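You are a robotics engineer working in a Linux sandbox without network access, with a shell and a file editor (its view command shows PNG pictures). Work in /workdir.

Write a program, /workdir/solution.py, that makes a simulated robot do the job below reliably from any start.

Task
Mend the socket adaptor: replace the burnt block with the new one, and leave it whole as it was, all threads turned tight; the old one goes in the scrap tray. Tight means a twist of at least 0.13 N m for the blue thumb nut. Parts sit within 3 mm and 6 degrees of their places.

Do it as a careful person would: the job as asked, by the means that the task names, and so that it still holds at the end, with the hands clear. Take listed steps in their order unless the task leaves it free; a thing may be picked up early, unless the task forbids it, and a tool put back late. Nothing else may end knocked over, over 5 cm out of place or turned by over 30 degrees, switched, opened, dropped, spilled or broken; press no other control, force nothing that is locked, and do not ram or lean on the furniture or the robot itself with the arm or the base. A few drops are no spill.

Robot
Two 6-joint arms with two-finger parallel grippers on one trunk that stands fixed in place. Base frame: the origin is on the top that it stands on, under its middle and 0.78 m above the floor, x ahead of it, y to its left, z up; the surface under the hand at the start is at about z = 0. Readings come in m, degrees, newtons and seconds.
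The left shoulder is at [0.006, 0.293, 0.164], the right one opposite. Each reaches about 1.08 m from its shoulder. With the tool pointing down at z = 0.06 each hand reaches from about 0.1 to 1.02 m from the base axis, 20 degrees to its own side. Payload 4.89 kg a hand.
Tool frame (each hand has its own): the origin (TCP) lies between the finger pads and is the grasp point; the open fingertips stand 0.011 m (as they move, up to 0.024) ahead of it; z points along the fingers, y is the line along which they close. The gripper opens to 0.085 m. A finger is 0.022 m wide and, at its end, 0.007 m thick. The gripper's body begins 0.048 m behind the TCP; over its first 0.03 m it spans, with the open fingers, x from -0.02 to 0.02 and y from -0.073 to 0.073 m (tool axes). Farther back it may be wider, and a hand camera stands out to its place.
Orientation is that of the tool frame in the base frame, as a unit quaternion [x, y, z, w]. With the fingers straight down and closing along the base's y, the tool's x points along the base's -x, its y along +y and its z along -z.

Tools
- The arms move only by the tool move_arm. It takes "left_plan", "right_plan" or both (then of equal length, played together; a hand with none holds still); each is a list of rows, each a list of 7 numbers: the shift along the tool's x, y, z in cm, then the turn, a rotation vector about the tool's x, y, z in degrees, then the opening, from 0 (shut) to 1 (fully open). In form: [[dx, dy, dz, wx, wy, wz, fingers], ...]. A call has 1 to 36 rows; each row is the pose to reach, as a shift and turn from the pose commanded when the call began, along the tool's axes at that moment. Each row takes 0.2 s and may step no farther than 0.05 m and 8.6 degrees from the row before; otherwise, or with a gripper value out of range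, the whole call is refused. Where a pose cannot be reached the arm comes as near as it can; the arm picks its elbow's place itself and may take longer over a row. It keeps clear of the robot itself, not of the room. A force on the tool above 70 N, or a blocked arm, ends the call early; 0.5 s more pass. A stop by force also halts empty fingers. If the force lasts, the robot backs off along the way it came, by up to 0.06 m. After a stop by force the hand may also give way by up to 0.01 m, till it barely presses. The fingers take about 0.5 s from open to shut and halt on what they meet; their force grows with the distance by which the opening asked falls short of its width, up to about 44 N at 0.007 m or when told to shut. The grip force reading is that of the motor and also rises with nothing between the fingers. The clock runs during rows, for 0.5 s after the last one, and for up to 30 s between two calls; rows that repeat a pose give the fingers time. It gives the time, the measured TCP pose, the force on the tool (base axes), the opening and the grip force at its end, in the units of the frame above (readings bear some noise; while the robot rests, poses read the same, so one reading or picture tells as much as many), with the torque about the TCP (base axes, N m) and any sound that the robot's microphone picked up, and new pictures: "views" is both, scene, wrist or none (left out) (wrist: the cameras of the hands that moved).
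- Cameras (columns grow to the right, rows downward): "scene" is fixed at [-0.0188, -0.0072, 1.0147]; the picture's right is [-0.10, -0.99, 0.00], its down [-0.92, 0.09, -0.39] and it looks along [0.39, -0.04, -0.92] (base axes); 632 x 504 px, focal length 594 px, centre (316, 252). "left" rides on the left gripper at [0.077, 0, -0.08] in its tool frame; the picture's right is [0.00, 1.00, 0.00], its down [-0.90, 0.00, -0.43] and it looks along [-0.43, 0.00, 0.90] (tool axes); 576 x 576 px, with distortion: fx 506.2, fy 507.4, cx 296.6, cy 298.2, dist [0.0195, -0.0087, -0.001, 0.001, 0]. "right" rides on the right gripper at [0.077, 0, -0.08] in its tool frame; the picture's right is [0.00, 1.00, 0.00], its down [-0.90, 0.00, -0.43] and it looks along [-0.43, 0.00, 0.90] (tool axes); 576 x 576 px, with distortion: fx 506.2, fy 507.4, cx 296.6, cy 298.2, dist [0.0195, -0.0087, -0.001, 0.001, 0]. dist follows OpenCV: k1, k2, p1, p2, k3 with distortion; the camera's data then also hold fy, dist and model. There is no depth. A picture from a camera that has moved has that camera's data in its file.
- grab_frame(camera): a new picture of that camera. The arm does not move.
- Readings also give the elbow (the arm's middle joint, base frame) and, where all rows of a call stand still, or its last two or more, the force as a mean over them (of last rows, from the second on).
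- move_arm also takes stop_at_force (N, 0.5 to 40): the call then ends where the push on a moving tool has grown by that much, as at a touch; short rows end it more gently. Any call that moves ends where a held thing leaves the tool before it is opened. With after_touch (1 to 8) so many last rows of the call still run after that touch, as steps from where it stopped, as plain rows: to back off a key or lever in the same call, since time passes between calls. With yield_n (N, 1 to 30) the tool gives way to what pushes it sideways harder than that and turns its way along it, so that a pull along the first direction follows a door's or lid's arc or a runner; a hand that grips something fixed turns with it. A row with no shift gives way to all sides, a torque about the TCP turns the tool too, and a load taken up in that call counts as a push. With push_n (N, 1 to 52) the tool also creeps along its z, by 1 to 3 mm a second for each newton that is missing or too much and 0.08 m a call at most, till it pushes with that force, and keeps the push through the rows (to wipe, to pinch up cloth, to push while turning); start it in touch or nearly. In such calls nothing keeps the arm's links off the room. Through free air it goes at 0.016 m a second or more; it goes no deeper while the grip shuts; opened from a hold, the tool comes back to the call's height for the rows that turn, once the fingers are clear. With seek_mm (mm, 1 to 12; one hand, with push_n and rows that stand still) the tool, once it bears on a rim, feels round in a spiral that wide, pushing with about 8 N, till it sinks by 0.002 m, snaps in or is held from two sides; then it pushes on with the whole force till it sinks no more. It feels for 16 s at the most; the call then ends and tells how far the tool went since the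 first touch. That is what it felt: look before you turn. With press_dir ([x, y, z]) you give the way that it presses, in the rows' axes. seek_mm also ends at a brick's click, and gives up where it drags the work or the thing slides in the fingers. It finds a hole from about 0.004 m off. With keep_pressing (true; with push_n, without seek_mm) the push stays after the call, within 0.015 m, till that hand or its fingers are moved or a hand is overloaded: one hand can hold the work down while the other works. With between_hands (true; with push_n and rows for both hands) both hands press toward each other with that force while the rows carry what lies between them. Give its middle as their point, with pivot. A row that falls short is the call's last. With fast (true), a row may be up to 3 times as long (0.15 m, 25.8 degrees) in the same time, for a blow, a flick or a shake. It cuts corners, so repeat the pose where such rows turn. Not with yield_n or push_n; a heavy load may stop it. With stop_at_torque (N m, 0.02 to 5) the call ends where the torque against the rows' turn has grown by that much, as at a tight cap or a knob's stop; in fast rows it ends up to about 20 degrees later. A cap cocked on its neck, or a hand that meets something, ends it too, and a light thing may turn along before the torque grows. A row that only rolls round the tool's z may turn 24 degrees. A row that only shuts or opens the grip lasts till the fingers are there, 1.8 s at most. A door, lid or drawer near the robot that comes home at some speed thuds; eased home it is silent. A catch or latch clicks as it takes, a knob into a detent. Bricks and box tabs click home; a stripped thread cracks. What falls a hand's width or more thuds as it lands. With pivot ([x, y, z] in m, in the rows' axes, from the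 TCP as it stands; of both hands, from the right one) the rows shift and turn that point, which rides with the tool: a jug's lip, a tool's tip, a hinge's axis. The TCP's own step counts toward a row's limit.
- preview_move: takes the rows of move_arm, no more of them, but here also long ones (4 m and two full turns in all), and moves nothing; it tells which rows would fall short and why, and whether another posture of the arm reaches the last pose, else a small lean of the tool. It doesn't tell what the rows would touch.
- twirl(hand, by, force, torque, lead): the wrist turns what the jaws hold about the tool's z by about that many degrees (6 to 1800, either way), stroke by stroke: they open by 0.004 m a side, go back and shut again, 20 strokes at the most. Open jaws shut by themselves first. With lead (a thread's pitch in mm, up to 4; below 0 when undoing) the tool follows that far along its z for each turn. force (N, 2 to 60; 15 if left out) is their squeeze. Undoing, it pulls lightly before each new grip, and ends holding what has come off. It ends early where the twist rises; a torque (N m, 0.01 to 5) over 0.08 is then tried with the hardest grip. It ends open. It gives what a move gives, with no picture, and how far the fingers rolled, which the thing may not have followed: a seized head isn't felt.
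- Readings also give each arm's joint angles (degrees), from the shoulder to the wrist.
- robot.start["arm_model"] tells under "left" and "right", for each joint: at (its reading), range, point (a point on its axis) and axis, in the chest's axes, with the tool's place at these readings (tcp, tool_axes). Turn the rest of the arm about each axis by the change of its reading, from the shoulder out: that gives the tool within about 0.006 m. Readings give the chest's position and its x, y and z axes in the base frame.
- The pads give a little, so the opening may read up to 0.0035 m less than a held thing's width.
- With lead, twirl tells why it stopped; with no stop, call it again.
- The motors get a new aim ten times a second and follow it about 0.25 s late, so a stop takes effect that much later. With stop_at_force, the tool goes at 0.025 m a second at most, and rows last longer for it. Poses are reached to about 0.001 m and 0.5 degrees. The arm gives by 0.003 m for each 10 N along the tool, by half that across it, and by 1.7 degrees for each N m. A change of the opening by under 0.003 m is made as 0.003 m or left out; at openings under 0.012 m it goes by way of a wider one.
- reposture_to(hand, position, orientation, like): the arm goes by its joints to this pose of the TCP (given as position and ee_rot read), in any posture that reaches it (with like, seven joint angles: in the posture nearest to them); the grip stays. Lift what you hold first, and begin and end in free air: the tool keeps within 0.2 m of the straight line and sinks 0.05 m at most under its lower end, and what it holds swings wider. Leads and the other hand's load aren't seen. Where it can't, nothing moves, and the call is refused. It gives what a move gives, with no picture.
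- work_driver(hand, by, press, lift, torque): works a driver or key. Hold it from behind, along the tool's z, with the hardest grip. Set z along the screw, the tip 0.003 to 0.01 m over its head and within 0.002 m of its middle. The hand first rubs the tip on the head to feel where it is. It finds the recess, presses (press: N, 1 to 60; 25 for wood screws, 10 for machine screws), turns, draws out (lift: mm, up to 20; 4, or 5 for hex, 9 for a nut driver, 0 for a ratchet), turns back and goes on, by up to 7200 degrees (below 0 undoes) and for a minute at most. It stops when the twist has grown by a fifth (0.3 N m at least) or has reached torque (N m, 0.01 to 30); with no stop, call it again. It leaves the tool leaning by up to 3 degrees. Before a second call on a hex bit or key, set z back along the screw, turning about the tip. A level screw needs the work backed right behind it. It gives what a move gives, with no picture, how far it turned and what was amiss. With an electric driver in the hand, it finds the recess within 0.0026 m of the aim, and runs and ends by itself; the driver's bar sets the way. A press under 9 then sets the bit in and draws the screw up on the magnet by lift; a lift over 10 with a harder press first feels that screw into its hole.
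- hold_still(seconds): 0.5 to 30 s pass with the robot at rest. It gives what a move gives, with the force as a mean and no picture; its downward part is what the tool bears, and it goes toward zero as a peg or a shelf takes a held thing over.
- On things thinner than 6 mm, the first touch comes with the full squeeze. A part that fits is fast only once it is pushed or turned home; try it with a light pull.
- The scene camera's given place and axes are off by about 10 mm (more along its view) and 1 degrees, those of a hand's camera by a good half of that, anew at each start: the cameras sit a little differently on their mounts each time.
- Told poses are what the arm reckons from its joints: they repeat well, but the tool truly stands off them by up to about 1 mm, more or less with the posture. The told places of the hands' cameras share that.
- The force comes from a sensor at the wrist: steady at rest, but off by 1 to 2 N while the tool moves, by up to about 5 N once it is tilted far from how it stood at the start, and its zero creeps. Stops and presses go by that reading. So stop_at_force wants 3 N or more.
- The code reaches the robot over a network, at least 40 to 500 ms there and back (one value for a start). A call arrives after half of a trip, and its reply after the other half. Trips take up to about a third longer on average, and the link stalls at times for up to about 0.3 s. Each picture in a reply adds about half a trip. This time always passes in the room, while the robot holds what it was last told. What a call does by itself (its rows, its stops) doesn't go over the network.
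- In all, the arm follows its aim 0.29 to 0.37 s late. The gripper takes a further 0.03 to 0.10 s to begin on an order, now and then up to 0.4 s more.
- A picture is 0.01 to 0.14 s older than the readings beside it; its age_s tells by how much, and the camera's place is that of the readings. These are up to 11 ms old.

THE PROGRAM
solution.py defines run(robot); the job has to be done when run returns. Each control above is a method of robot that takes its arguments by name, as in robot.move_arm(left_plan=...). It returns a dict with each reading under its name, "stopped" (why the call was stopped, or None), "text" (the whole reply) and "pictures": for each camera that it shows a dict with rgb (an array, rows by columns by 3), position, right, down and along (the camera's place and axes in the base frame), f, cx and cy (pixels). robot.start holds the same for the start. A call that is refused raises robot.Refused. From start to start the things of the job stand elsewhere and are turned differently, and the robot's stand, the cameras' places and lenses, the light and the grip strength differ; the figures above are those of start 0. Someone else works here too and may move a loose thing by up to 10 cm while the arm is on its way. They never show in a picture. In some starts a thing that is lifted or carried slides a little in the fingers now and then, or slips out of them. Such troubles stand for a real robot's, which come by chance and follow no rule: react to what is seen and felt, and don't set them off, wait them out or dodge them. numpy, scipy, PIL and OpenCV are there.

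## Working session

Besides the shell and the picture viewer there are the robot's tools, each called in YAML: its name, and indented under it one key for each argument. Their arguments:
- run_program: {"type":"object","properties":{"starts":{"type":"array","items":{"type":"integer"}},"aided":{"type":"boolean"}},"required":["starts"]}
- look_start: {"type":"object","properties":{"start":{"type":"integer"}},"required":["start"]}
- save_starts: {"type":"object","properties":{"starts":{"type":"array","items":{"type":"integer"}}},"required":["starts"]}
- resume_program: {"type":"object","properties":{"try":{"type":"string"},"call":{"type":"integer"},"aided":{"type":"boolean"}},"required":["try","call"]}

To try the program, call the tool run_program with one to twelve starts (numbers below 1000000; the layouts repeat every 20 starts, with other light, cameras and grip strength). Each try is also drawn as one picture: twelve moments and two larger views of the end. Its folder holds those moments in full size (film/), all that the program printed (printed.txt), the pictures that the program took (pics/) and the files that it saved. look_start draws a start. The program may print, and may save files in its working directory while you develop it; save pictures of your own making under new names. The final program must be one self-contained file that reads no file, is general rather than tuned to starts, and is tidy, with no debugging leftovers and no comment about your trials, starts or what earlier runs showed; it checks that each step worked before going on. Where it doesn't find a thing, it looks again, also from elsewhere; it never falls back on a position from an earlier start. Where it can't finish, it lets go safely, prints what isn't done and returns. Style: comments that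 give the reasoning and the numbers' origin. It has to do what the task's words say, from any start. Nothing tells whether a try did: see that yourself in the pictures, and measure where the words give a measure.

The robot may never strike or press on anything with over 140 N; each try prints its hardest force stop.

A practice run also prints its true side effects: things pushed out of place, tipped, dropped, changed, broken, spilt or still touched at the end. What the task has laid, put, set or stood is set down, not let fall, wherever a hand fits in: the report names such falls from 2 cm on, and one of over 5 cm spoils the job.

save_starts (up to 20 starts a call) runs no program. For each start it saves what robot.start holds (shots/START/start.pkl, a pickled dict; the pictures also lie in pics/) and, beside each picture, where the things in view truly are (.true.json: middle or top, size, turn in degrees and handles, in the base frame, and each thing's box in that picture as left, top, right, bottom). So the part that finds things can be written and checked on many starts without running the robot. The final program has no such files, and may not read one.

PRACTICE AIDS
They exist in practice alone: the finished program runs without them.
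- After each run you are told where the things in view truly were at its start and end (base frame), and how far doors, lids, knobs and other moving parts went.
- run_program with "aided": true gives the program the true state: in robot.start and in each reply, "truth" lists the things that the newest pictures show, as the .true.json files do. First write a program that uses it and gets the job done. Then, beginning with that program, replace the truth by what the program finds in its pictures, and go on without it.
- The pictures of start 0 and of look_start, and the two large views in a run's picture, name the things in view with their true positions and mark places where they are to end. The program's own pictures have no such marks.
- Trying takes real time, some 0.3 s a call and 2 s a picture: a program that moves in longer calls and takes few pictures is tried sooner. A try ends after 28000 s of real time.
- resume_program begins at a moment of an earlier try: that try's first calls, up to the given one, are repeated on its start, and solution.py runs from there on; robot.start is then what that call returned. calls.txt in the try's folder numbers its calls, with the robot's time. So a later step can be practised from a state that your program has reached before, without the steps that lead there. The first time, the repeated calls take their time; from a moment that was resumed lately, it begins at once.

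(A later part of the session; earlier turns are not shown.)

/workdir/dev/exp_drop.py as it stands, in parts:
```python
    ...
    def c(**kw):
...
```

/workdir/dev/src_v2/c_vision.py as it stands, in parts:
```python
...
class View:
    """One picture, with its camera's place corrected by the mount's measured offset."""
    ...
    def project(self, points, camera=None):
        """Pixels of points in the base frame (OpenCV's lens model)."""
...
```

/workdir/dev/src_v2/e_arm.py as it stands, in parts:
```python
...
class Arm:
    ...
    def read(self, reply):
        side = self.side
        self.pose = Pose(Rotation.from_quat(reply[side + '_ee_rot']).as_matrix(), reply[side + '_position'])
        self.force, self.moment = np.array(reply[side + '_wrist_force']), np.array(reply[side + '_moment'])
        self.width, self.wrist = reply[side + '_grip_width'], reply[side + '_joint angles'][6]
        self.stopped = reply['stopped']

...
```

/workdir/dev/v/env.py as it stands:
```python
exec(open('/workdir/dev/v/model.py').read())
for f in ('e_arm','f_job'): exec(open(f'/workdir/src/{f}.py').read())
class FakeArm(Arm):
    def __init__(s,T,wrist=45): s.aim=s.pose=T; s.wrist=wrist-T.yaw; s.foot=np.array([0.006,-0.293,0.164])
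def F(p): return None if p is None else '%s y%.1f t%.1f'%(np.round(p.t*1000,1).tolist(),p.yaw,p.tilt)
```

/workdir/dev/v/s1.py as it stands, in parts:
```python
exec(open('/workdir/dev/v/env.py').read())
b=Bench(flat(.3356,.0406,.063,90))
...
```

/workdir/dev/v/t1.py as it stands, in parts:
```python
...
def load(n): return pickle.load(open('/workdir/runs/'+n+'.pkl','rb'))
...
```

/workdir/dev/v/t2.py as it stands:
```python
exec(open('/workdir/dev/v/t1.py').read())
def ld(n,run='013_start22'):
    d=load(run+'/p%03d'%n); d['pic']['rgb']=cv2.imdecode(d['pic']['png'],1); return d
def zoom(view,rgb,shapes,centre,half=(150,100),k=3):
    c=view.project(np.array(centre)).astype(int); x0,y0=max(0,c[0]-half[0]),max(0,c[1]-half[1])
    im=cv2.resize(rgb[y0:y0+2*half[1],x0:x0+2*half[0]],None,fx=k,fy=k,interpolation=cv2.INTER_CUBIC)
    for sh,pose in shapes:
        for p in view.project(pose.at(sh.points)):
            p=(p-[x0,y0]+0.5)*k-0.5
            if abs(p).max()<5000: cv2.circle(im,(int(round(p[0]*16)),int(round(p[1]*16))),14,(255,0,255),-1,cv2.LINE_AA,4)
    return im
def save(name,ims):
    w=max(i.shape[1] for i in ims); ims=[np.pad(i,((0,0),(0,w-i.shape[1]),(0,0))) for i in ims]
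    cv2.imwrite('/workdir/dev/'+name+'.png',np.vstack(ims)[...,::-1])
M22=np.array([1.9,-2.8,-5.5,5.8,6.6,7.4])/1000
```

run_program:
  starts: [101,102,103,104,106,107,109,110,111,112,114,115]
  aided: true

```text
start 101: the program ran to its end; ended at 647 s after 382 calls; force stops 0; side effects: none; picture: runs/019_start101/film.png
truly, at the start (base frame, m): new block middle [0.315, -0.145, 0.02], turned -90.0 degrees; socket adaptor cover middle [0.335, 0.04, 0.079], turned -90.0 degrees; blue thumb nut middle [0.335, 0.096, 0.102], turned -90.0 degrees; blue thumb nut middle [0.335, -0.016, 0.102], turned -90.0 degrees; scrap tray top [0.42, -0.145, 0.013], turned -90.0 degrees; spray head middle [0.624, -0.415, 0.111], turned 152.0 degrees; spray trigger middle [0.657, -0.433, 0.162], turned to -0.0 degrees (shut 0.0, open 20.0); heat dial middle [0.674, -0.214, 0.101], turned to 0.0 degrees (shut 0.0, open 270.0); red iron middle [0.692, -0.171, 0.129], turned 150.0 degrees; purple spray bottle middle [0.621, -0.414, 0.081], turned 152.0 degrees; leaflet middle [0.63, 0.15, 0.133], turned -90.0 degrees; scrap tray middle [0.42, -0.145, 0.023], turned -90.0 degrees; socket adaptor base middle [0.335, 0.04, 0.06], turned -90.0 degrees
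truly, at the end (base frame, m): new block middle [0.336, 0.04, 0.064], turned -90.0 degrees; red guard plate middle [0.335, 0.039, 0.079], turned -90.0 degrees; socket adaptor cover middle [0.335, 0.039, 0.08], turned -90.0 degrees; burnt block middle [0.422, -0.143, 0.024], turned -90.0 degrees; scrap tray top [0.42, -0.145, 0.013], turned -90.0 degrees; socket adaptor base middle [0.335, 0.04, 0.06], turned -90.0 degrees; socket repair board middle [0.345, -0.02, 0.028], turned -90.0 degrees; scrap tray middle [0.42, -0.145, 0.023], turned -90.0 degrees; leaflet middle [0.63, 0.15, 0.133], turned -90.0 degrees
truly, parts that move: spray trigger turns from 0 (shut) to 20 (open) degrees: -0 at the start, -0 to -0 on the way, -0 at the end; heat dial turns from 0 (shut) to 270 (open) degrees: 0 at the start, 0 to 0 on the way, 0 at the end; left brass key turns from -60 (shut) to 60 (open) degrees: -60 at the start, -60 to -60 on the way, -60 at the end; right brass key turns from -60 (shut) to 60 (open) degrees: -60 at the start, -60 to -60 on the way, -60 at the end
mode {'thumb nut': 4, 'cover': 3}
The thumb nut slipped out of the fingers.
DROP thumb nut p67 from [np.int64(-95), np.int64(-132), 151] -> 0,55,100 y-90 t0; -60,-115,15 y-126 t0;
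The thumb nut slipped out of the fingers.
DROP thumb nut p86 from [np.int64(-106), np.int64(-30), 151] -> 0,55,100 y-90 t0; -60,-110,15 y-117 t0;
The thumb nut slipped out of the fingers.
DROP thumb nut p105 from [np.int64(-120), np.int64(-2), 152] -> 0,55,100 y-90 t0; -15,-130,15 y-175 t0;
The thumb nut slipped out of the fingers.
DROP thumb nut p126 from [np.int64(-16), np.int64(-129), 152] -> 0,55,100 y-90 t0; -15,-130,15 y-167 t0;
The thumb nut slipped out of the fingers.
TROUBLE take off the first nut the thumb nut could not be put in its place
The cover slipped out of the fingers.
DROP cover p268 from [np.int64(130), np.int64(21), 157] -> 130,20,25 y-89 t0;
The cover slipped out of the fingers.
The cover slipped out of the fingers.
DROP cover p290 from [np.int64(130), np.int64(21), 157] -> 135,20,25 y-88 t0;
The cover slipped out of the fingers.
DROP cover p304 from [np.int64(135), np.int64(21), 156] -> 135,20,25 y-87 t0;
calls 320 clock 646.7 wall 1068 began 01:44:41

start 102: the program ran to its end; ended at 775 s after 480 calls; force stops 0; side effects: none; picture: runs/019_start102/film.png
truly, at the start (base frame, m): new block middle [0.315, -0.145, 0.02], turned -90.0 degrees; socket adaptor cover middle [0.335, 0.04, 0.079], turned -90.0 degrees; blue thumb nut middle [0.335, 0.096, 0.102], turned -90.0 degrees; blue thumb nut middle [0.335, -0.016, 0.102], turned -90.0 degrees; scrap tray top [0.42, -0.145, 0.013], turned -90.0 degrees; spray head middle [0.624, -0.415, 0.111], turned 152.0 degrees; spray trigger middle [0.657, -0.433, 0.162], turned to -0.0 degrees (shut 0.0, open 20.0); heat dial middle [0.674, -0.214, 0.101], turned to 0.0 degrees (shut 0.0, open 270.0); red iron middle [0.692, -0.171, 0.129], turned 150.0 degrees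; purple spray bottle middle [0.621, -0.414, 0.081], turned 152.0 degrees; leaflet middle [0.63, 0.15, 0.133], turned -90.0 degrees; scrap tray middle [0.42, -0.145, 0.023], turned -90.0 degrees; socket adaptor base middle [0.335, 0.04, 0.06], turned -90.0 degrees; socket repair board middle [0.345, -0.02, 0.028], turned -90.0 degrees
truly, at the end (base frame, m): new block middle [0.335, 0.041, 0.064], turned -90.0 degrees; red guard plate middle [0.335, 0.041, 0.079], turned -90.0 degrees; socket adaptor cover middle [0.335, 0.04, 0.08], turned -90.0 degrees; burnt block middle [0.422, -0.146, 0.024], turned -90.0 degrees; scrap tray top [0.42, -0.145, 0.013], turned -90.0 degrees; socket adaptor base middle [0.335, 0.04, 0.06], turned -90.0 degrees; socket repair board middle [0.345, -0.02, 0.028], turned -90.0 degrees; scrap tray middle [0.42, -0.145, 0.023], turned -90.0 degrees; leaflet middle [0.63, 0.15, 0.133], turned -90.0 degrees
truly, parts that move: spray trigger turns from 0 (shut) to 20 (open) degrees: -0 at the start, -0 to -0 on the way, -0 at the end; heat dial turns from 0 (shut) to 270 (open) degrees: 0 at the start, 0 to 0 on the way, 0 at the end; left brass key turns from -60 (shut) to 60 (open) degrees: -60 at the start, -60 to -60 on the way, -60 at the end
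mode {'thumb nut': 4, 'guard plate': 3, 'new block': 3}
The thumb nut slipped out of the fingers.
DROP thumb nut p69 from [np.int64(-121), np.int64(-149), 150] -> 0,55,100 y-90 t0; -195,-160,10 y-164 t90;
TROUBLE take off the first nut the thumb nut could not be taken
The thumb nut slipped out of the fingers.
DROP thumb nut p175 from [np.int64(-122), np.int64(-149), 150] -> -125,-150,15 y19 t0; -195,-160,10 y-164 t90;
The guard plate slipped out of the fingers.
DROP guard plate p216 from [np.int64(-121), np.int64(-99), 150] -> -95,-35,15 y-106 t180;
The guard plate slipped out of the fingers.
DROP guard plate p232 from [np.int64(-104), np.int64(-64), 150] -> -95,-35,15 y-105 t180;
The guard plate slipped out of the fingers.
DROP guard plate p246 from [np.int64(-104), np.int64(-65), 149] -> -95,-40,15 y-104 t180;
The new block slipped out of the fingers.
DROP new block p312 from [np.int64(-20), np.int64(-185), 157] -> -20,-185,20 y-89 t0;
The new block slipped out of the fingers.
DROP new block p327 from [np.int64(-9), np.int64(-92), 156] -> -20,-180,20 y-79 t0;
calls 375 clock 774.4 wall 1292 began 01:44:11

start 103: the program ran to its end; ended at 716 s after 562 calls; force stops 0; side effects: none; picture: runs/019_start103/film.png
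truly, at the start (base frame, m): new block middle [0.315, -0.145, 0.02], turned -90.0 degrees; socket adaptor cover middle [0.335, 0.04, 0.079], turned -90.0 degrees; blue thumb nut middle [0.335, 0.096, 0.102], turned -90.0 degrees; blue thumb nut middle [0.335, -0.016, 0.102], turned -90.0 degrees; scrap tray top [0.42, -0.145, 0.013], turned -90.0 degrees; leaflet middle [0.63, 0.15, 0.133], turned -90.0 degrees; spray head middle [0.624, -0.415, 0.111], turned 152.0 degrees; heat dial middle [0.674, -0.214, 0.101], turned to 0.0 degrees (shut 0.0, open 270.0); spray trigger middle [0.657, -0.433, 0.162], turned to -0.0 degrees (shut 0.0, open 20.0); red iron middle [0.692, -0.171, 0.129], turned 150.0 degrees; iron cord middle [0.855, 0.067, 0.079]; iron plug middle [0.935, 0.242, 0.085], turned -81.0 degrees; purple spray bottle middle [0.621, -0.414, 0.081], turned 152.0 degrees; hanging socket middle [0.915, 0.244, 0.044], turned -81.0 degrees; scrap tray middle [0.42, -0.145, 0.023], turned -90.0 degrees; socket adaptor base middle [0.335, 0.04, 0.06], turned -90.0 degrees
truly, at the end (base frame, m): new block middle [0.315, -0.145, 0.02], turned -90.0 degrees; red guard plate middle [0.344, 0.04, 0.077], turned -90.0 degrees; socket adaptor cover middle [0.466, 0.08, 0.026], turned -90.0 degrees; blue thumb nut middle [0.465, 0.065, 0.038], turned -158.0 degrees; blue thumb nut middle [0.213, -0.11, 0.018], turned -44.0 degrees; burnt block middle [0.326, 0.041, 0.068], turned -90.0 degrees; scrap tray top [0.42, -0.145, 0.013], turned -90.0 degrees; socket adaptor base middle [0.326, 0.041, 0.064], turned -90.0 degrees; leaflet middle [0.63, 0.15, 0.133], turned -90.0 degrees; socket repair board middle [0.345, -0.02, 0.028], turned -90.0 degrees; scrap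 tray middle [0.42, -0.145, 0.023], turned -90.0 degrees; heat dial middle [0.674, -0.214, 0.101], turned to 0.0 degrees (shut 0.0, open 270.0)
truly, parts that move: heat dial turns from 0 (shut) to 270 (open) degrees: 0 at the start, 0 to 0 on the way, 0 at the end; spray trigger turns from 0 (shut) to 20 (open) degrees: -0 at the start, -0 to -0 on the way, -0 at the end
mode {'thumb nut': 4, 'guard plate': 3, 'new block': 3}
The thumb nut slipped out of the fingers.
DROP thumb nut p68 from [np.int64(-120), np.int64(-149), 150] -> 0,55,100 y-90 t0; -120,-150,20 y-44 t90;
TROUBLE take off the first nut the thumb nut could not be taken
The thumb nut slipped out of the fingers.
DROP thumb nut p161 from [np.int64(-57), np.int64(-108), 150] -> 0,-15,95 y74 t90; -120,-150,20 y-44 t90;
The thumb nut slipped out of the fingers.
DROP thumb nut p223 from [np.int64(-26), np.int64(-8), 150] -> 10,-15,90 y-161 t180; -120,-150,20 y-44 t90;
TROUBLE take off the second nut the thumb nut could not be taken
The guard plate slipped out of the fingers.
DROP guard plate p302 from [np.int64(-91), np.int64(14), 148] -> 10,0,75 y-90 t63;
TROUBLE take off the guard plate the guard plate could not be made out from close by
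calls 351 clock 716.0 wall 1272 began 01:44:41

start 104: the program ran to its end; ended at 798 s after 484 calls; force stops 0; side effects: none; picture: runs/019_start104/film.png
truly, at the start (base frame, m): new block middle [0.315, -0.095, 0.02], turned -90.0 degrees; socket adaptor cover middle [0.335, 0.09, 0.079], turned -90.0 degrees; blue thumb nut middle [0.335, 0.146, 0.102], turned -90.0 degrees; blue thumb nut middle [0.335, 0.034, 0.102], turned -90.0 degrees; scrap tray top [0.42, -0.095, 0.013], turned -90.0 degrees; spray head middle [0.624, -0.365, 0.111], turned 152.0 degrees; leaflet middle [0.63, 0.2, 0.133], turned -90.0 degrees; heat dial middle [0.674, -0.164, 0.101], turned to 0.0 degrees (shut 0.0, open 270.0); spray trigger middle [0.657, -0.383, 0.162], turned to -0.0 degrees (shut 0.0, open 20.0); red iron middle [0.692, -0.121, 0.129], turned 150.0 degrees; purple spray bottle middle [0.621, -0.364, 0.081], turned 152.0 degrees; scrap tray middle [0.42, -0.095, 0.023], turned -90.0 degrees; iron cord middle [0.855, 0.117, 0.079]; socket adaptor base middle [0.335, 0.09, 0.06], turned -90.0 degrees; iron plug middle [0.935, 0.292, 0.085], turned -81.0 degrees; hanging socket middle [0.915, 0.294, 0.044], turned -81.0 degrees
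truly, at the end (base frame, m): new block middle [0.287, -0.094, 0.02], turned -99.0 degrees; red guard plate middle [0.214, -0.059, 0.013], turned -90.0 degrees; socket adaptor cover middle [0.465, 0.079, 0.026], turned -90.0 degrees; blue thumb nut middle [0.215, 0.041, 0.015], turned 7.0 degrees; blue thumb nut middle [0.362, -0.025, 0.018], turned 127.0 degrees; burnt block middle [0.4, -0.101, 0.024], turned -85.0 degrees; scrap tray top [0.4, -0.102, 0.013], turned -85.0 degrees; scrap tray middle [0.4, -0.102, 0.023], turned -85.0 degrees; socket adaptor base middle [0.335, 0.089, 0.06], turned -90.0 degrees; socket repair board middle [0.345, 0.03, 0.028], turned -90.0 degrees; heat dial middle [0.674, -0.164, 0.101], turned to 0.0 degrees (shut 0.0, open 270.0); spray head middle [0.624, -0.365, 0.111], turned 152.0 degrees; red iron middle [0.692, -0.121, 0.129], turned 150.0 degrees; spray nozzle middle [0.668, -0.388, 0.199], turned to 90.0 degrees (shut 0.0, open 90.0); spray trigger middle [0.657, -0.383, 0.162], turned to -0.0 degrees (shut 0.0, open 20.0); purple spray bottle middle [0.621, -0.364, 0.081], turned 152.0 degrees
truly, parts that move: heat dial turns from 0 (shut) to 270 (open) degrees: 0 at the start, 0 to 0 on the way, 0 at the end; spray trigger turns from 0 (shut) to 20 (open) degrees: -0 at the start, -0 to -0 on the way, -0 at the end; spray nozzle turns from 0 (shut) to 90 (open) degrees: 90 at the start, 90 to 90 on the way, 90 at the end
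mode {'thumb nut': 3, 'burnt block': 2, 'new block': 3}
The thumb nut slipped out of the fingers.
DROP thumb nut p67 from [np.int64(-73), np.int64(-112), 152] -> 0,55,100 y-90 t0; 30,-115,20 y131 t90;
TROUBLE take off the first nut the thumb nut could not be taken
The thumb nut slipped out of the fingers.
DROP thumb nut p175 from [np.int64(-120), np.int64(-149), 151] -> -85,-90,15 y21 t0; 25,-115,20 y127 t90;
The thumb nut slipped out of the fingers.
DROP thumb nut p203 from [np.int64(-65), np.int64(2), 152] -> -65,0,15 y20 t0; 25,-115,20 y127 t90;
The thumb nut slipped out of the fingers.
The guard plate slipped out of the fingers.
The burnt block slipped out of the fingers.
DROP burnt block p283 from [np.int64(0), np.int64(0), 200] -> 0,0,65 y-90 t0;
The burnt block slipped out of the fingers.
DROP burnt block p299 from [np.int64(0), np.int64(0), 158] -> 0,0,65 y-91 t0;
The new block slipped out of the fingers.
DROP new block p336 from [np.int64(-10), np.int64(-115), 158] -> -45,-185,20 y-99 t90;
TROUBLE put in the new block the new block could not be taken
calls 371 clock 798.1 wall 1332 began 01:44:11

start 106: the program ran to its end; ended at 780 s after 431 calls; force stops 0; side effects: none; picture: runs/019_start106/film.png
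truly, at the start (base frame, m): new block middle [0.315, -0.145, 0.02], turned -90.0 degrees; socket adaptor cover middle [0.335, 0.04, 0.079], turned -90.0 degrees; blue thumb nut middle [0.335, 0.096, 0.102], turned -90.0 degrees; blue thumb nut middle [0.335, -0.016, 0.102], turned -90.0 degrees; scrap tray top [0.42, -0.145, 0.013], turned -90.0 degrees; spray head middle [0.624, -0.415, 0.111], turned 152.0 degrees; spray nozzle middle [0.668, -0.438, 0.199], turned to 90.0 degrees (shut 0.0, open 90.0); spray trigger middle [0.657, -0.433, 0.162], turned to -0.0 degrees (shut 0.0, open 20.0); heat dial middle [0.674, -0.214, 0.101], turned to 0.0 degrees (shut 0.0, open 270.0); red iron middle [0.692, -0.171, 0.129], turned 150.0 degrees; purple spray bottle middle [0.621, -0.414, 0.081], turned 152.0 degrees; leaflet middle [0.63, 0.15, 0.133], turned -90.0 degrees; scrap tray middle [0.42, -0.145, 0.023], turned -90.0 degrees; socket adaptor base middle [0.335, 0.04, 0.06], turned -90.0 degrees; folded blue jersey middle [0.405, -0.648, 0.093], turned -91.0 degrees; folded brown cloth middle [0.427, -0.675, 0.119], its own corners [[0.293, -0.564, 0.117], [0.295, -0.57, 0.119], [0.299, -0.571, 0.121], [0.306, -0.567, 0.122]], 27% lying open
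truly, at the end (base frame, m): new block middle [0.335, 0.041, 0.064], turned 90.0 degrees; red guard plate middle [0.336, 0.041, 0.079], turned -90.0 degrees; socket adaptor cover middle [0.335, 0.041, 0.08], turned -90.0 degrees; blue thumb nut middle [0.219, 0.042, 0.018], turned -105.0 degrees; blue thumb nut middle [0.215, -0.11, 0.015], turned 37.0 degrees; burnt block middle [0.42, -0.142, 0.024], turned -91.0 degrees; scrap tray top [0.42, -0.145, 0.013], turned -90.0 degrees; socket adaptor base middle [0.335, 0.041, 0.06], turned -90.0 degrees; socket repair board middle [0.345, -0.02, 0.028], turned -90.0 degrees; scrap tray middle [0.42, -0.145, 0.023], turned -90.0 degrees; leaflet middle [0.63, 0.15, 0.133], turned -90.0 degrees
truly, parts that move: spray nozzle turns from 0 (shut) to 90 (open) degrees: 90 at the start, 90 to 90 on the way, 90 at the end; spray trigger turns from 0 (shut) to 20 (open) degrees: -0 at the start, -0 to -0 on the way, -0 at the end; heat dial turns from 0 (shut) to 270 (open) degrees: 0 at the start, 0 to 0 on the way, 0 at the end; left brass key turns from -60 (shut) to 60 (open) degrees: -60 at the start, -60 to -60 on the way, -60 at the end; right brass key turns from -60 (shut) to 60 (open) degrees: -60 at the start, -60 to -60 on the way, -60 at the end
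mode {'thumb nut': 4, 'guard plate': 3, 'new block': 3}
The thumb nut slipped out of the fingers.
DROP thumb nut p111 from [np.int64(-79), np.int64(-174), 152] -> -70,-150,15 y32 t0; -120,-150,15 y37 t0;
The thumb nut slipped out of the fingers.
DROP thumb nut p130 from [np.int64(-120), np.int64(0), 152] -> -95,-60,15 y17 t0; -120,-150,15 y37 t0;
The thumb nut slipped out of the fingers.
DROP thumb nut p149 from [np.int64(-119), np.int64(1), 152] -> -115,0,20 y-105 t90; -120,-150,15 y37 t0;
TROUBLE take off the second nut the thumb nut could not be taken
The new block slipped out of the fingers.
DROP new block p257 from [np.int64(-8), np.int64(-60), 158] -> -20,-150,20 y-98 t0;
The new block slipped out of the fingers.
DROP new block p274 from [np.int64(0), np.int64(1), 157] -> -20,-165,20 y62 t0;
calls 339 clock 780.3 wall 1338 began 01:44:11

start 107: the program ran to its end; ended at 544 s after 324 calls; force stops 0; side effects: none; picture: runs/019_start107/film.png
truly, at the start (base frame, m): new block middle [0.315, -0.145, 0.02], turned -90.0 degrees; socket adaptor cover middle [0.335, 0.04, 0.079], turned -90.0 degrees; blue thumb nut middle [0.335, 0.096, 0.102], turned -90.0 degrees; blue thumb nut middle [0.335, -0.016, 0.102], turned -90.0 degrees; scrap tray top [0.42, -0.145, 0.013], turned -90.0 degrees; spray head middle [0.624, -0.415, 0.111], turned 152.0 degrees; spray trigger middle [0.657, -0.433, 0.162], turned to -0.0 degrees (shut 0.0, open 20.0); heat dial middle [0.674, -0.214, 0.101], turned to 0.0 degrees (shut 0.0, open 270.0); red iron middle [0.692, -0.171, 0.129], turned 150.0 degrees; leaflet middle [0.63, 0.15, 0.133], turned -90.0 degrees; purple spray bottle middle [0.621, -0.414, 0.081], turned 152.0 degrees; scrap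 tray middle [0.42, -0.145, 0.023], turned -90.0 degrees; iron plug middle [0.935, 0.242, 0.085], turned -81.0 degrees; socket repair board middle [0.345, -0.02, 0.028], turned -90.0 degrees; socket adaptor base middle [0.335, 0.04, 0.06], turned -90.0 degrees; hanging socket middle [0.915, 0.244, 0.044], turned -81.0 degrees
truly, at the end (base frame, m): new block middle [0.335, 0.039, 0.064], turned -90.0 degrees; red guard plate middle [0.335, 0.04, 0.079], turned -90.0 degrees; socket adaptor cover middle [0.476, 0.038, 0.026], turned -87.0 degrees; blue thumb nut middle [0.216, 0.04, 0.015], turned -111.0 degrees; blue thumb nut middle [0.216, -0.11, 0.015], turned 30.0 degrees; burnt block middle [0.42, -0.144, 0.024], turned -90.0 degrees; scrap tray top [0.42, -0.145, 0.013], turned -90.0 degrees; socket adaptor base middle [0.334, 0.039, 0.06], turned -90.0 degrees; socket repair board middle [0.345, -0.02, 0.028], turned -90.0 degrees; scrap tray middle [0.42, -0.145, 0.023], turned -90.0 degrees; leaflet middle [0.63, 0.15, 0.133], turned -90.0 degrees; heat dial middle [0.674, -0.214, 0.101], turned to 0.0 degrees (shut 0.0, open 270.0); red iron middle [0.692, -0.171, 0.129], turned 150.0 degrees
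truly, parts that move: spray trigger turns from 0 (shut) to 20 (open) degrees: -0 at the start, -0 to -0 on the way, -0 at the end; heat dial turns from 0 (shut) to 270 (open) degrees: 0 at the start, 0 to 0 on the way, 0 at the end; right brass key turns from -60 (shut) to 60 (open) degrees: -60 at the start, -60 to -60 on the way, -60 at the end
mode {'thumb nut': 4, 'cover': 3}
The thumb nut slipped out of the fingers.
DROP thumb nut p113 from [np.int64(-67), np.int64(-100), 151] -> -245,-85,5 y-15 t0; -120,-150,15 y30 t0;
The cover slipped out of the fingers.
DROP cover p147 from [np.int64(130), np.int64(-1), 158] -> 135,0,25 y-88 t0;
The cover slipped out of the fingers.
DROP cover p243 from [np.int64(1), np.int64(0), 157] -> 140,0,25 y-87 t180;
TROUBLE put back the cover the cover was not found
calls 256 clock 540.5 wall 964 began 01:45:15

start 109: the program ran to its end; ended at 687 s after 485 calls; force stops 0; side effects: none; picture: runs/019_start109/film.png
truly, at the start (base frame, m): new block middle [0.315, -0.145, 0.02], turned -90.0 degrees; socket adaptor cover middle [0.335, 0.04, 0.079], turned -90.0 degrees; blue thumb nut middle [0.335, 0.096, 0.102], turned -90.0 degrees; blue thumb nut middle [0.335, -0.016, 0.102], turned -90.0 degrees; scrap tray top [0.42, -0.145, 0.013], turned -90.0 degrees; spray head middle [0.624, -0.415, 0.111], turned 152.0 degrees; heat dial middle [0.674, -0.214, 0.101], turned to 0.0 degrees (shut 0.0, open 270.0); leaflet middle [0.63, 0.15, 0.133], turned -90.0 degrees; red iron middle [0.692, -0.171, 0.129], turned 150.0 degrees; scrap tray middle [0.42, -0.145, 0.023], turned -90.0 degrees; purple spray bottle middle [0.621, -0.414, 0.081], turned 152.0 degrees; socket adaptor base middle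 [0.335, 0.04, 0.06], turned -90.0 degrees; socket repair board middle [0.345, -0.02, 0.028], turned -90.0 degrees
truly, at the end (base frame, m): new block middle [0.335, 0.041, 0.064], turned -89.0 degrees; red guard plate middle [0.336, 0.041, 0.079], turned -89.0 degrees; socket adaptor cover middle [0.335, 0.04, 0.08], turned -89.0 degrees; blue thumb nut middle [0.231, -0.007, 0.018], turned 51.0 degrees; blue thumb nut middle [0.216, -0.11, 0.015], turned 36.0 degrees; burnt block middle [0.42, -0.138, 0.024], turned -90.0 degrees; scrap tray top [0.42, -0.145, 0.013], turned -90.0 degrees; socket adaptor base middle [0.335, 0.04, 0.06], turned -90.0 degrees; socket repair board middle [0.345, -0.02, 0.028], turned -90.0 degrees; scrap tray middle [0.42, -0.145, 0.023], turned -90.0 degrees; leaflet middle [0.63, 0.15, 0.133], turned -90.0 degrees
truly, parts that move: heat dial turns from 0 (shut) to 270 (open) degrees: 0 at the start, 0 to 0 on the way, 0 at the end; left brass key turns from -60 (shut) to 60 (open) degrees: -60 at the start, -60 to -60 on the way, -60 at the end; right brass key turns from -60 (shut) to 60 (open) degrees: -60 at the start, -60 to -60 on the way, -60 at the end
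mode {'thumb nut': 4, 'guard plate': 3, 'new block': 3}
The thumb nut slipped out of the fingers.
DROP thumb nut p111 from [np.int64(-79), np.int64(-207), 149] -> -50,-115,15 y36 t0; -120,-150,15 y36 t0;
The thumb nut slipped out of the fingers.
DROP thumb nut p133 from [np.int64(-85), np.int64(-58), 151] -> -65,-95,15 y32 t0; -120,-150,15 y36 t0;
The thumb nut slipped out of the fingers.
DROP thumb nut p152 from [np.int64(-101), np.int64(-31), 151] -> -70,-90,15 y-24 t0; -120,-150,15 y36 t0;
The thumb nut slipped out of the fingers.
DROP thumb nut p171 from [np.int64(-120), np.int64(-1), 152] -> -105,-50,20 y51 t90; -120,-150,15 y36 t0;
TROUBLE take off the second nut the thumb nut could not be made out from close by
The guard plate slipped out of the fingers.
DROP guard plate p221 from [np.int64(-120), np.int64(60), 150] -> -75,10,15 y-81 t180;
The new block slipped out of the fingers.
DROP new block p276 from [np.int64(-8), np.int64(-61), 156] -> -10,-145,20 y-93 t0;
The guard plate slipped out of the fingers.
DROP guard plate p307 from [np.int64(-121), np.int64(60), 150] -> -120,60,15 y-89 t180;
The guard plate slipped out of the fingers.
DROP guard plate p322 from [np.int64(0), np.int64(-1), 150] -> -85,40,15 y-87 t180;
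calls 361 clock 687.2 wall 1182 began 01:45:15

start 110: the program ran to its end; ended at 588 s after 310 calls; force stops 0; side effects: none; picture: runs/019_start110/film.png
truly, at the start (base frame, m): new block middle [0.315, -0.145, 0.02], turned -90.0 degrees; socket adaptor cover middle [0.335, 0.04, 0.079], turned -90.0 degrees; blue thumb nut middle [0.335, 0.096, 0.102], turned -90.0 degrees; blue thumb nut middle [0.335, -0.016, 0.102], turned -90.0 degrees; scrap tray top [0.42, -0.145, 0.013], turned -90.0 degrees; heat dial middle [0.674, -0.214, 0.101], turned to 0.0 degrees (shut 0.0, open 270.0); red iron middle [0.692, -0.171, 0.129], turned 150.0 degrees; scrap tray middle [0.42, -0.145, 0.023], turned -90.0 degrees; leaflet middle [0.63, 0.15, 0.133], turned -90.0 degrees; purple spray bottle middle [0.621, -0.414, 0.081], turned 152.0 degrees; socket adaptor base middle [0.335, 0.04, 0.06], turned -90.0 degrees; socket repair board middle [0.345, -0.02, 0.028], turned -90.0 degrees
truly, at the end (base frame, m): new block middle [0.235, -0.134, 0.02], turned -91.0 degrees; red guard plate middle [0.216, 0.04, 0.013], turned -90.0 degrees; socket adaptor cover middle [0.465, 0.04, 0.026], turned -90.0 degrees; blue thumb nut middle [0.216, -0.181, 0.015], turned -54.0 degrees; blue thumb nut middle [0.214, -0.11, 0.015], turned 34.0 degrees; burnt block middle [0.419, -0.145, 0.024], turned -89.0 degrees; scrap tray top [0.42, -0.145, 0.013], turned -90.0 degrees; scrap tray middle [0.42, -0.145, 0.023], turned -90.0 degrees; socket adaptor base middle [0.335, 0.039, 0.06], turned -90.0 degrees; socket repair board middle [0.345, -0.02, 0.028], turned -90.0 degrees; heat dial middle [0.674, -0.214, 0.101], turned to 0.0 degrees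 (shut 0.0, open 270.0); red iron middle [0.692, -0.171, 0.129], turned 150.0 degrees; spray head middle [0.624, -0.415, 0.111], turned 152.0 degrees; purple spray bottle middle [0.621, -0.414, 0.081], turned 152.0 degrees; leaflet middle [0.63, 0.15, 0.133], turned -90.0 degrees
truly, parts that move: heat dial turns from 0 (shut) to 270 (open) degrees: 0 at the start, 0 to 0 on the way, 0 at the end
mode {'thumb nut': 3, 'burnt block': 2, 'new block': 3}
The new block slipped out of the fingers.
DROP new block p169 from [np.int64(-10), np.int64(-92), 158] -> -100,-175,20 y-91 t90;
TROUBLE put in the new block the new block could not be taken
calls 244 clock 587.8 wall 977 began 01:44:41

start 111: the program ran to its end; ended at 689 s after 436 calls; force stops 0; side effects: none; picture: runs/019_start111/film.png
truly, at the start (base frame, m): new block middle [0.315, -0.145, 0.02], turned -90.0 degrees; socket adaptor cover middle [0.335, 0.04, 0.079], turned -90.0 degrees; blue thumb nut middle [0.335, 0.096, 0.102], turned -90.0 degrees; blue thumb nut middle [0.335, -0.016, 0.102], turned -90.0 degrees; scrap tray top [0.42, -0.145, 0.013], turned -90.0 degrees; leaflet middle [0.63, 0.15, 0.133], turned -90.0 degrees; spray head middle [0.624, -0.415, 0.111], turned 152.0 degrees; spray nozzle middle [0.668, -0.438, 0.199], turned to 90.0 degrees (shut 0.0, open 90.0); heat dial middle [0.674, -0.214, 0.101], turned to 0.0 degrees (shut 0.0, open 270.0); spray trigger middle [0.657, -0.433, 0.162], turned to -0.0 degrees (shut 0.0, open 20.0); red iron middle [0.692, -0.171, 0.129], turned 150.0 degrees; purple spray bottle middle [0.621, -0.414, 0.081], turned 152.0 degrees; scrap tray middle [0.42, -0.145, 0.023], turned -90.0 degrees; iron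 cord middle [0.855, 0.067, 0.079]; iron plug middle [0.935, 0.242, 0.085], turned -81.0 degrees; socket adaptor base middle [0.335, 0.04, 0.06], turned -90.0 degrees
truly, at the end (base frame, m): new block middle [0.335, 0.041, 0.064], turned -91.0 degrees; red guard plate middle [0.335, 0.041, 0.079], turned -90.0 degrees; socket adaptor cover middle [0.421, 0.041, 0.027], turned -94.0 degrees; blue thumb nut middle [0.423, 0.057, 0.015], turned -153.0 degrees; blue thumb nut middle [0.218, -0.111, 0.015], turned 36.0 degrees; burnt block middle [0.42, -0.133, 0.024], turned -90.0 degrees; scrap tray top [0.42, -0.145, 0.013], turned -90.0 degrees; socket adaptor base middle [0.335, 0.041, 0.06], turned -90.0 degrees; socket repair board middle [0.345, -0.02, 0.028], turned -90.0 degrees; scrap tray middle [0.42, -0.145, 0.023], turned -90.0 degrees; leaflet middle [0.63, 0.15, 0.133], turned -90.0 degrees
truly, parts that move: spray nozzle turns from 0 (shut) to 90 (open) degrees: 90 at the start, 90 to 90 on the way, 90 at the end; heat dial turns from 0 (shut) to 270 (open) degrees: 0 at the start, 0 to 0 on the way, 0 at the end; spray trigger turns from 0 (shut) to 20 (open) degrees: -0 at the start, -0 to -0 on the way, -0 at the end; left brass key turns from -60 (shut) to 60 (open) degrees: -60 at the start, -60 to -60 on the way, -60 at the end; right brass key turns from -60 (shut) to 60 (open) degrees: -60 at the start, -60 to -60 on the way, -60 at the end
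mode {'thumb nut': 4, 'cover': 3}
The thumb nut slipped out of the fingers.
DROP thumb nut p110 from [np.int64(-29), np.int64(-13), 150] -> -5,15,90 y-4 t180; -115,-150,15 y36 t0;
TROUBLE take off the second nut the thumb nut could not be taken
The cover slipped out of the fingers.
DROP cover p251 from [np.int64(131), np.int64(31), 157] -> 120,30,25 y-90 t0;
The cover slipped out of the fingers.
DROP cover p266 from [np.int64(31), np.int64(8), 157] -> 120,30,25 y-88 t0;
The cover slipped out of the fingers.
DROP cover p283 from [np.int64(0), np.int64(0), 156] -> 85,0,25 y-94 t178;
TROUBLE put back the cover the cover was not found
calls 296 clock 683.7 wall 1300 began 01:45:15

start 112: the program ran to its end; ended at 757 s after 478 calls; force stops 0; side effects: none; picture: runs/019_start112/film.png
truly, at the start (base frame, m): new block middle [0.315, -0.145, 0.02], turned -90.0 degrees; socket adaptor cover middle [0.335, 0.04, 0.079], turned -90.0 degrees; blue thumb nut middle [0.335, 0.096, 0.102], turned -90.0 degrees; blue thumb nut middle [0.335, -0.016, 0.102], turned -90.0 degrees; scrap tray top [0.42, -0.145, 0.013], turned -90.0 degrees; spray head middle [0.624, -0.415, 0.111], turned 152.0 degrees; heat dial middle [0.674, -0.214, 0.101], turned to 0.0 degrees (shut 0.0, open 270.0); red iron middle [0.692, -0.171, 0.129], turned 150.0 degrees; leaflet middle [0.63, 0.15, 0.133], turned -90.0 degrees; purple spray bottle middle [0.621, -0.414, 0.081], turned 152.0 degrees; scrap tray middle [0.42, -0.145, 0.023], turned -90.0 degrees; socket adaptor base middle [0.335, 0.04, 0.06], turned -90.0 degrees; iron cord middle [0.855, 0.067, 0.079]; iron plug middle [0.935, 0.242, 0.085], turned -81.0 degrees; hanging socket middle [0.915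, 0.244, 0.044], turned -81.0 degrees; socket repair board middle [0.345, -0.02, 0.028], turned -90.0 degrees
truly, at the end (base frame, m): new block middle [0.335, 0.041, 0.064], turned -90.0 degrees; red guard plate middle [0.334, 0.041, 0.079], turned -90.0 degrees; socket adaptor cover middle [0.334, 0.041, 0.08], turned -90.0 degrees; blue thumb nut middle [0.214, -0.049, 0.015], turned 43.0 degrees; blue thumb nut middle [0.215, 0.041, 0.015], turned -98.0 degrees; burnt block middle [0.42, -0.146, 0.024], turned -90.0 degrees; scrap tray top [0.42, -0.145, 0.013], turned -90.0 degrees; socket adaptor base middle [0.335, 0.04, 0.06], turned -90.0 degrees; socket repair board middle [0.345, -0.02, 0.028], turned -90.0 degrees; scrap tray middle [0.42, -0.145, 0.023], turned -90.0 degrees; leaflet middle [0.63, 0.15, 0.133], turned -90.0 degrees
truly, parts that move: heat dial turns from 0 (shut) to 270 (open) degrees: 0 at the start, 0 to 0 on the way, 0 at the end
mode {'thumb nut': 4, 'guard plate': 3, 'new block': 3}
The thumb nut slipped out of the fingers.
DROP thumb nut p69 from [np.int64(-121), np.int64(-149), 150] -> 0,55,100 y-90 t0; -85,-155,15 y156 t180;
The thumb nut slipped out of the fingers.
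DROP thumb nut p87 from [np.int64(-88), np.int64(-152), 151] -> 0,55,100 y-90 t0; -105,-125,15 y-121 t0;
The thumb nut slipped out of the fingers.
DROP thumb nut p106 from [np.int64(-120), np.int64(1), 151] -> 0,55,100 y-90 t0; -110,-55,15 y-97 t0;
The thumb nut slipped out of the fingers.
DROP thumb nut p167 from [np.int64(-104), np.int64(-120), 151] -> -50,-30,15 y44 t0; -120,0,15 y-98 t0;
The guard plate slipped out of the fingers.
DROP guard plate p220 from [np.int64(0), np.int64(0), 150] -> 0,0,80 y-90 t0;
The guard plate slipped out of the fingers.
DROP guard plate p237 from [np.int64(-121), np.int64(-199), 150] -> -70,-115,15 y-92 t0;
The guard plate slipped out of the fingers.
DROP guard plate p253 from [np.int64(-72), np.int64(-116), 150] -> -70,-115,15 y-94 t0;
The new block slipped out of the fingers.
DROP new block p300 from [np.int64(-6), np.int64(-62), 156] -> -10,-155,20 y-90 t0;
The new block slipped out of the fingers.
DROP new block p317 from [np.int64(-1), np.int64(-31), 156] -> -10,-125,20 y-74 t0;
The new block slipped out of the fingers.
DROP new block p338 from [np.int64(-12), np.int64(-124), 156] -> -10,-125,20 y-78 t0;
calls 384 clock 756.7 wall 1314 began 01:45:14

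start 114: the program ran to its end; ended at 853 s after 530 calls; force stops 0; side effects: burnt contacts was dropped, not set down; picture: runs/019_start114/film.png
truly, at the start (base frame, m): new block middle [0.315, -0.145, 0.02], turned -90.0 degrees; socket adaptor cover middle [0.335, 0.04, 0.079], turned -90.0 degrees; blue thumb nut middle [0.335, 0.096, 0.102], turned -90.0 degrees; blue thumb nut middle [0.335, -0.016, 0.102], turned -90.0 degrees; scrap tray top [0.42, -0.145, 0.013], turned -90.0 degrees; heat dial middle [0.674, -0.214, 0.101], turned to 0.0 degrees (shut 0.0, open 270.0); spray head middle [0.624, -0.415, 0.111], turned 152.0 degrees; red iron middle [0.692, -0.171, 0.129], turned 150.0 degrees; leaflet middle [0.63, 0.15, 0.133], turned -90.0 degrees; scrap tray middle [0.42, -0.145, 0.023], turned -90.0 degrees; purple spray bottle middle [0.621, -0.414, 0.081], turned 152.0 degrees; socket adaptor base middle [0.335, 0.04, 0.06], turned -90.0 degrees; socket repair board middle [0.345, -0.02, 0.028], turned -90.0 degrees; iron cord middle [0.855, 0.067, 0.079]
truly, at the end (base frame, m): new block middle [0.278, -0.095, 0.02], turned -122.0 degrees; red guard plate middle [0.215, 0.041, 0.013], turned -90.0 degrees; socket adaptor cover middle [0.466, 0.04, 0.026], turned -90.0 degrees; blue thumb nut middle [0.472, 0.058, 0.041], turned -177.0 degrees; blue thumb nut middle [0.215, -0.11, 0.015], turned 36.0 degrees; burnt block middle [0.443, -0.056, 0.02], turned -176.0 degrees; scrap tray top [0.42, -0.146, 0.013], turned -90.0 degrees; socket adaptor base middle [0.337, 0.04, 0.064], turned -90.0 degrees; socket repair board middle [0.345, -0.02, 0.028], turned -90.0 degrees; scrap tray middle [0.42, -0.146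, 0.023], turned -90.0 degrees
truly, parts that move: heat dial turns from 0 (shut) to 270 (open) degrees: 0 at the start, 0 to 0 on the way, 0 at the end; left brass key turns from -60 (shut) to 60 (open) degrees: -60 at the start, -60 to -60 on the way, -60 at the end; right brass key turns from -60 (shut) to 60 (open) degrees: -60 at the start, -60 to -60 on the way, -60 at the end
mode {'thumb nut': 3, 'burnt block': 2, 'new block': 3}
The thumb nut slipped out of the fingers.
DROP thumb nut p111 from [np.int64(-45), np.int64(-76), 149] -> 10,20,95 y-178 t90; -120,-150,15 y36 t0;
TROUBLE take off the second nut the thumb nut could not be taken
The burnt block slipped out of the fingers.
DROP burnt block p212 from [np.int64(85), np.int64(-165), 197] -> 135,-95,20 y-176 t90;
TROUBLE put the burnt block in the tray the burnt block could not be taken
The new block slipped out of the fingers.
DROP new block p263 from [np.int64(-5), np.int64(-32), 156] -> -15,-120,20 y-90 t0;
The new block slipped out of the fingers.
DROP new block p283 from [np.int64(-1), np.int64(-1), 157] -> -60,-135,20 y-122 t180;
TROUBLE put in the new block the new block could not be made out from close by
calls 320 clock 852.2 wall 1519 began 01:44:41

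start 115: the program ran to its end; ended at 402 s after 245 calls; force stops 0; side effects: none; picture: runs/019_start115/film.png
truly, at the start (base frame, m): new block middle [0.315, -0.145, 0.02], turned -90.0 degrees; socket adaptor cover middle [0.335, 0.04, 0.079], turned -90.0 degrees; blue thumb nut middle [0.335, 0.096, 0.102], turned -90.0 degrees; blue thumb nut middle [0.335, -0.016, 0.102], turned -90.0 degrees; scrap tray top [0.42, -0.145, 0.013], turned -90.0 degrees; heat dial middle [0.674, -0.214, 0.101], turned to 0.0 degrees (shut 0.0, open 270.0); red iron middle [0.692, -0.171, 0.129], turned 150.0 degrees; leaflet middle [0.63, 0.15, 0.133], turned -90.0 degrees; spray head middle [0.624, -0.415, 0.111], turned 152.0 degrees; spray trigger middle [0.657, -0.433, 0.162], turned to -0.0 degrees (shut 0.0, open 20.0); scrap tray middle [0.42, -0.145, 0.023], turned -90.0 degrees; purple spray bottle middle [0.621, -0.414, 0.081], turned 152.0 degrees; socket adaptor base middle [0.335, 0.04, 0.06], turned -90.0 degrees; socket repair board middle [0.345, -0.02, 0.028], turned -90.0 degrees
truly, at the end (base frame, m): new block middle [0.335, 0.041, 0.064], turned -90.0 degrees; red guard plate middle [0.335, 0.041, 0.079], turned -90.0 degrees; socket adaptor cover middle [0.335, 0.041, 0.08], turned -90.0 degrees; blue thumb nut middle [0.244, -0.199, 0.015], turned 36.0 degrees; blue thumb nut middle [0.214, -0.109, 0.015], turned 36.0 degrees; burnt block middle [0.42, -0.151, 0.024], turned -91.0 degrees; scrap tray top [0.42, -0.145, 0.013], turned -90.0 degrees; socket adaptor base middle [0.334, 0.041, 0.06], turned -90.0 degrees; socket repair board middle [0.345, -0.02, 0.028], turned -90.0 degrees; scrap tray middle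 [0.42, -0.145, 0.023], turned -90.0 degrees; leaflet middle [0.63, 0.15, 0.133], turned -90.0 degrees
truly, parts that move: heat dial turns from 0 (shut) to 270 (open) degrees: 0 at the start, 0 to 0 on the way, 0 at the end; spray trigger turns from 0 (shut) to 20 (open) degrees: -0 at the start, -0 to -0 on the way, -0 at the end; left brass key turns from -60 (shut) to 60 (open) degrees: -60 at the start, -60 to -60 on the way, -60 at the end; right brass key turns from -60 (shut) to 60 (open) degrees: -60 at the start, -60 to -60 on the way, -60 at the end
mode {'thumb nut': 3, 'burnt block': 2, 'new block': 3}
calls 200 clock 402.0 wall 699 began 01:44:11
```

```bash
cd /workdir && cat dev/v/model.py | cut -c1-200; cat > dev/crops.py <<'E'
# crops of pictures round a true thing:  crops.py OUT  run:key:tiltmin:tiltmax:half_mm ...
import sys,glob,pickle
exec(open('/workdir/dev/v/env.py').read())
out=[]
for spec in sys.argv[2:]:
    run,key,lo,hi,half,k=spec.split(':'); c=[]
    for f in sorted(glob.glob('/workdir/runs/%s/p*.pkl'%run)):
        d=pickle.load(open(f,'rb'))
        for t in d['truth'] or []:
            if key in t['name'] and 'centre' in t and float(lo)<=t['tilt']<=float(hi):
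                pic=dict(d['pic']); pic['rgb']=cv2.imdecode(pic['png'],1); v=View(pic,d['mount']); p=v.project(np.array(t['centre'])); dist=np.linalg.norm(v.camera.t-t['centre'])
                if 90<p[0]<486 and 60<p[1]<360: c.append((round(dist,2),f,p,pic['rgb'],t))
    c.sort(key=lambda e:e[:2]); used=[]
    for dist,f,p,rgb,t in c:
        if any(np.linalg.norm(p-u)<25 for u in used): continue
        used.append(p); h=float(half)/1000*506/dist
        im=cv2.warpAffine(rgb,np.array([[150/h,0,150-p[0]*150/h],[0,150/h,150-p[1]*150/h]]),(300,300),flags=cv2.INTER_CUBIC)[...,::-1].copy()
        cv2.putText(im,'%s %s t%d'%(run[-3:],f[-8:-4],t['tilt']),(3,14),0,0.5,(0,255,255),1); out.append(im)
        if len(used)>=int(k): break
while len(out)%5: out.append(out[0]*0)
cv2.imwrite(sys.argv[1],np.vstack([np.hstack(out[i:i+5]) for i in range(0,len(out),5)]))
E
python3 dev/crops.py /tmp/a.png 019_start106:nut:80:100:22:2 019_start103:nut:80:100:25:3 019_start112:nut:170:180:22:2 019_start111:nut:170:180:30:1 019_start114:nut:80:100:30:2 019_start102:plate:170:180:55:2 019_start101:plate:0:5:55:1 019_start103:plate:50:80:75:2 019_start107:cover:170:180:80:2 019_start114:new:170:180:45:2 019_start114:burnt:80:100:55:1
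```

```text
exec(open('/workdir/dev/v/t2.py').read())
def outward(rows,kind):
    t=rows[:,3:]; n=np.cross(t,UP)
    if kind=='outline': n*=np.sign((n*rows[:,:3]).sum(1))[:,None]
    return n
def refine(shape,groups,items,iters=2):
    """groups: list of (name, rows, kind); items: (view, pose)"""
    par=np.zeros((len(groups),2))
    for it in range(iters):
        rows=[r.copy() for _,r,_ in groups]
        for k,(n,r,kind) in enumerate(groups):
            rows[k][:,:3]+=par[k,0]*outward(r,kind)+par[k,1]*UP
        sh=Shape('x',np.array([shape.length,shape.width,shape.height])*1000,None,rows)
        gid=np.concatenate([np.full(len(r),k) for k,r in enumerate(rows)]); N=np.vstack([outward(r,kind) for _,r,kind in groups])
        H=np.eye(2*len(groups))*1.0; b=-par.ravel()*1.0; sc=[]
        for v,p in items:
            f=fit([v],sh,p,(.003,.003,0,0,0,.05),reaches=(6,4,3,2,2)); P=f.pose; sc.append(f.score)
            if f.score<0.5: continue
            pixel,normal,off,w,seen=v.edges(P.at(sh.points),sh.tangents@P.R.T,3)
            d=lambda dp: ((v.project(P.at(sh.points+dp*1e-4))-pixel)*normal).sum(1)*10
            A=np.column_stack([x for k in range(len(groups)) for x in (d(N)*(gid==k),d(UP)*(gid==k))])
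            B=np.column_stack([d(np.array([1,0,0])),d(np.array([0,1,0])),d(np.cross(UP,sh.points)*20)])
            w=w/(1+(off/1.2)**2)
            K=np.linalg.solve((B.T*w)@B+1e-6*np.eye(3),(B.T*w)); A2=A-B@(K@A); o2=off-B@(K@off)
            H+=(A2.T*w)@A2; b+=(A2.T*w)@o2
        par+=np.linalg.solve(H,b).reshape(-1,2)
        print('score %.2f n=%d'%(np.mean(sc),len(sc)),{g[0]:np.round(p,2).tolist() for g,p in zip(groups,par)})
    return par
def pics(pattern):
    for f in sorted(glob.glob('/workdir/runs/'+pattern+'/p*.pkl')):
        d=pickle.load(open(f,'rb'))
        if d['base'] is None: continue
        d['pic']['rgb']=None; d['file']=f; yield d
def mk(d):
    d['pic']['rgb']=cv2.imdecode(d['pic']['png'],1); v,T=view_of(d,d['mount'])
    return (View(d['pic'],d['mount']) if d['held'] else v),T
def items_for(pattern,name,shape,zmax=.16):
    out=[]
    for d in pics(pattern):
        for t in d['truth'] or []:
            if name in t['name'] and not d['held'] and d['p'][2]<zmax and np.hypot(*(np.array(t['centre'])-d['p'])[:2])<0.01 and t['tilt']==0 and t['centre'][2]<0.03:
                v,T=mk(d); out.append((v,flat(*t['centre'][:2],d['base'][1][2]+BOARD_TOP+shape.height,t['yaw'])))
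    return out
```

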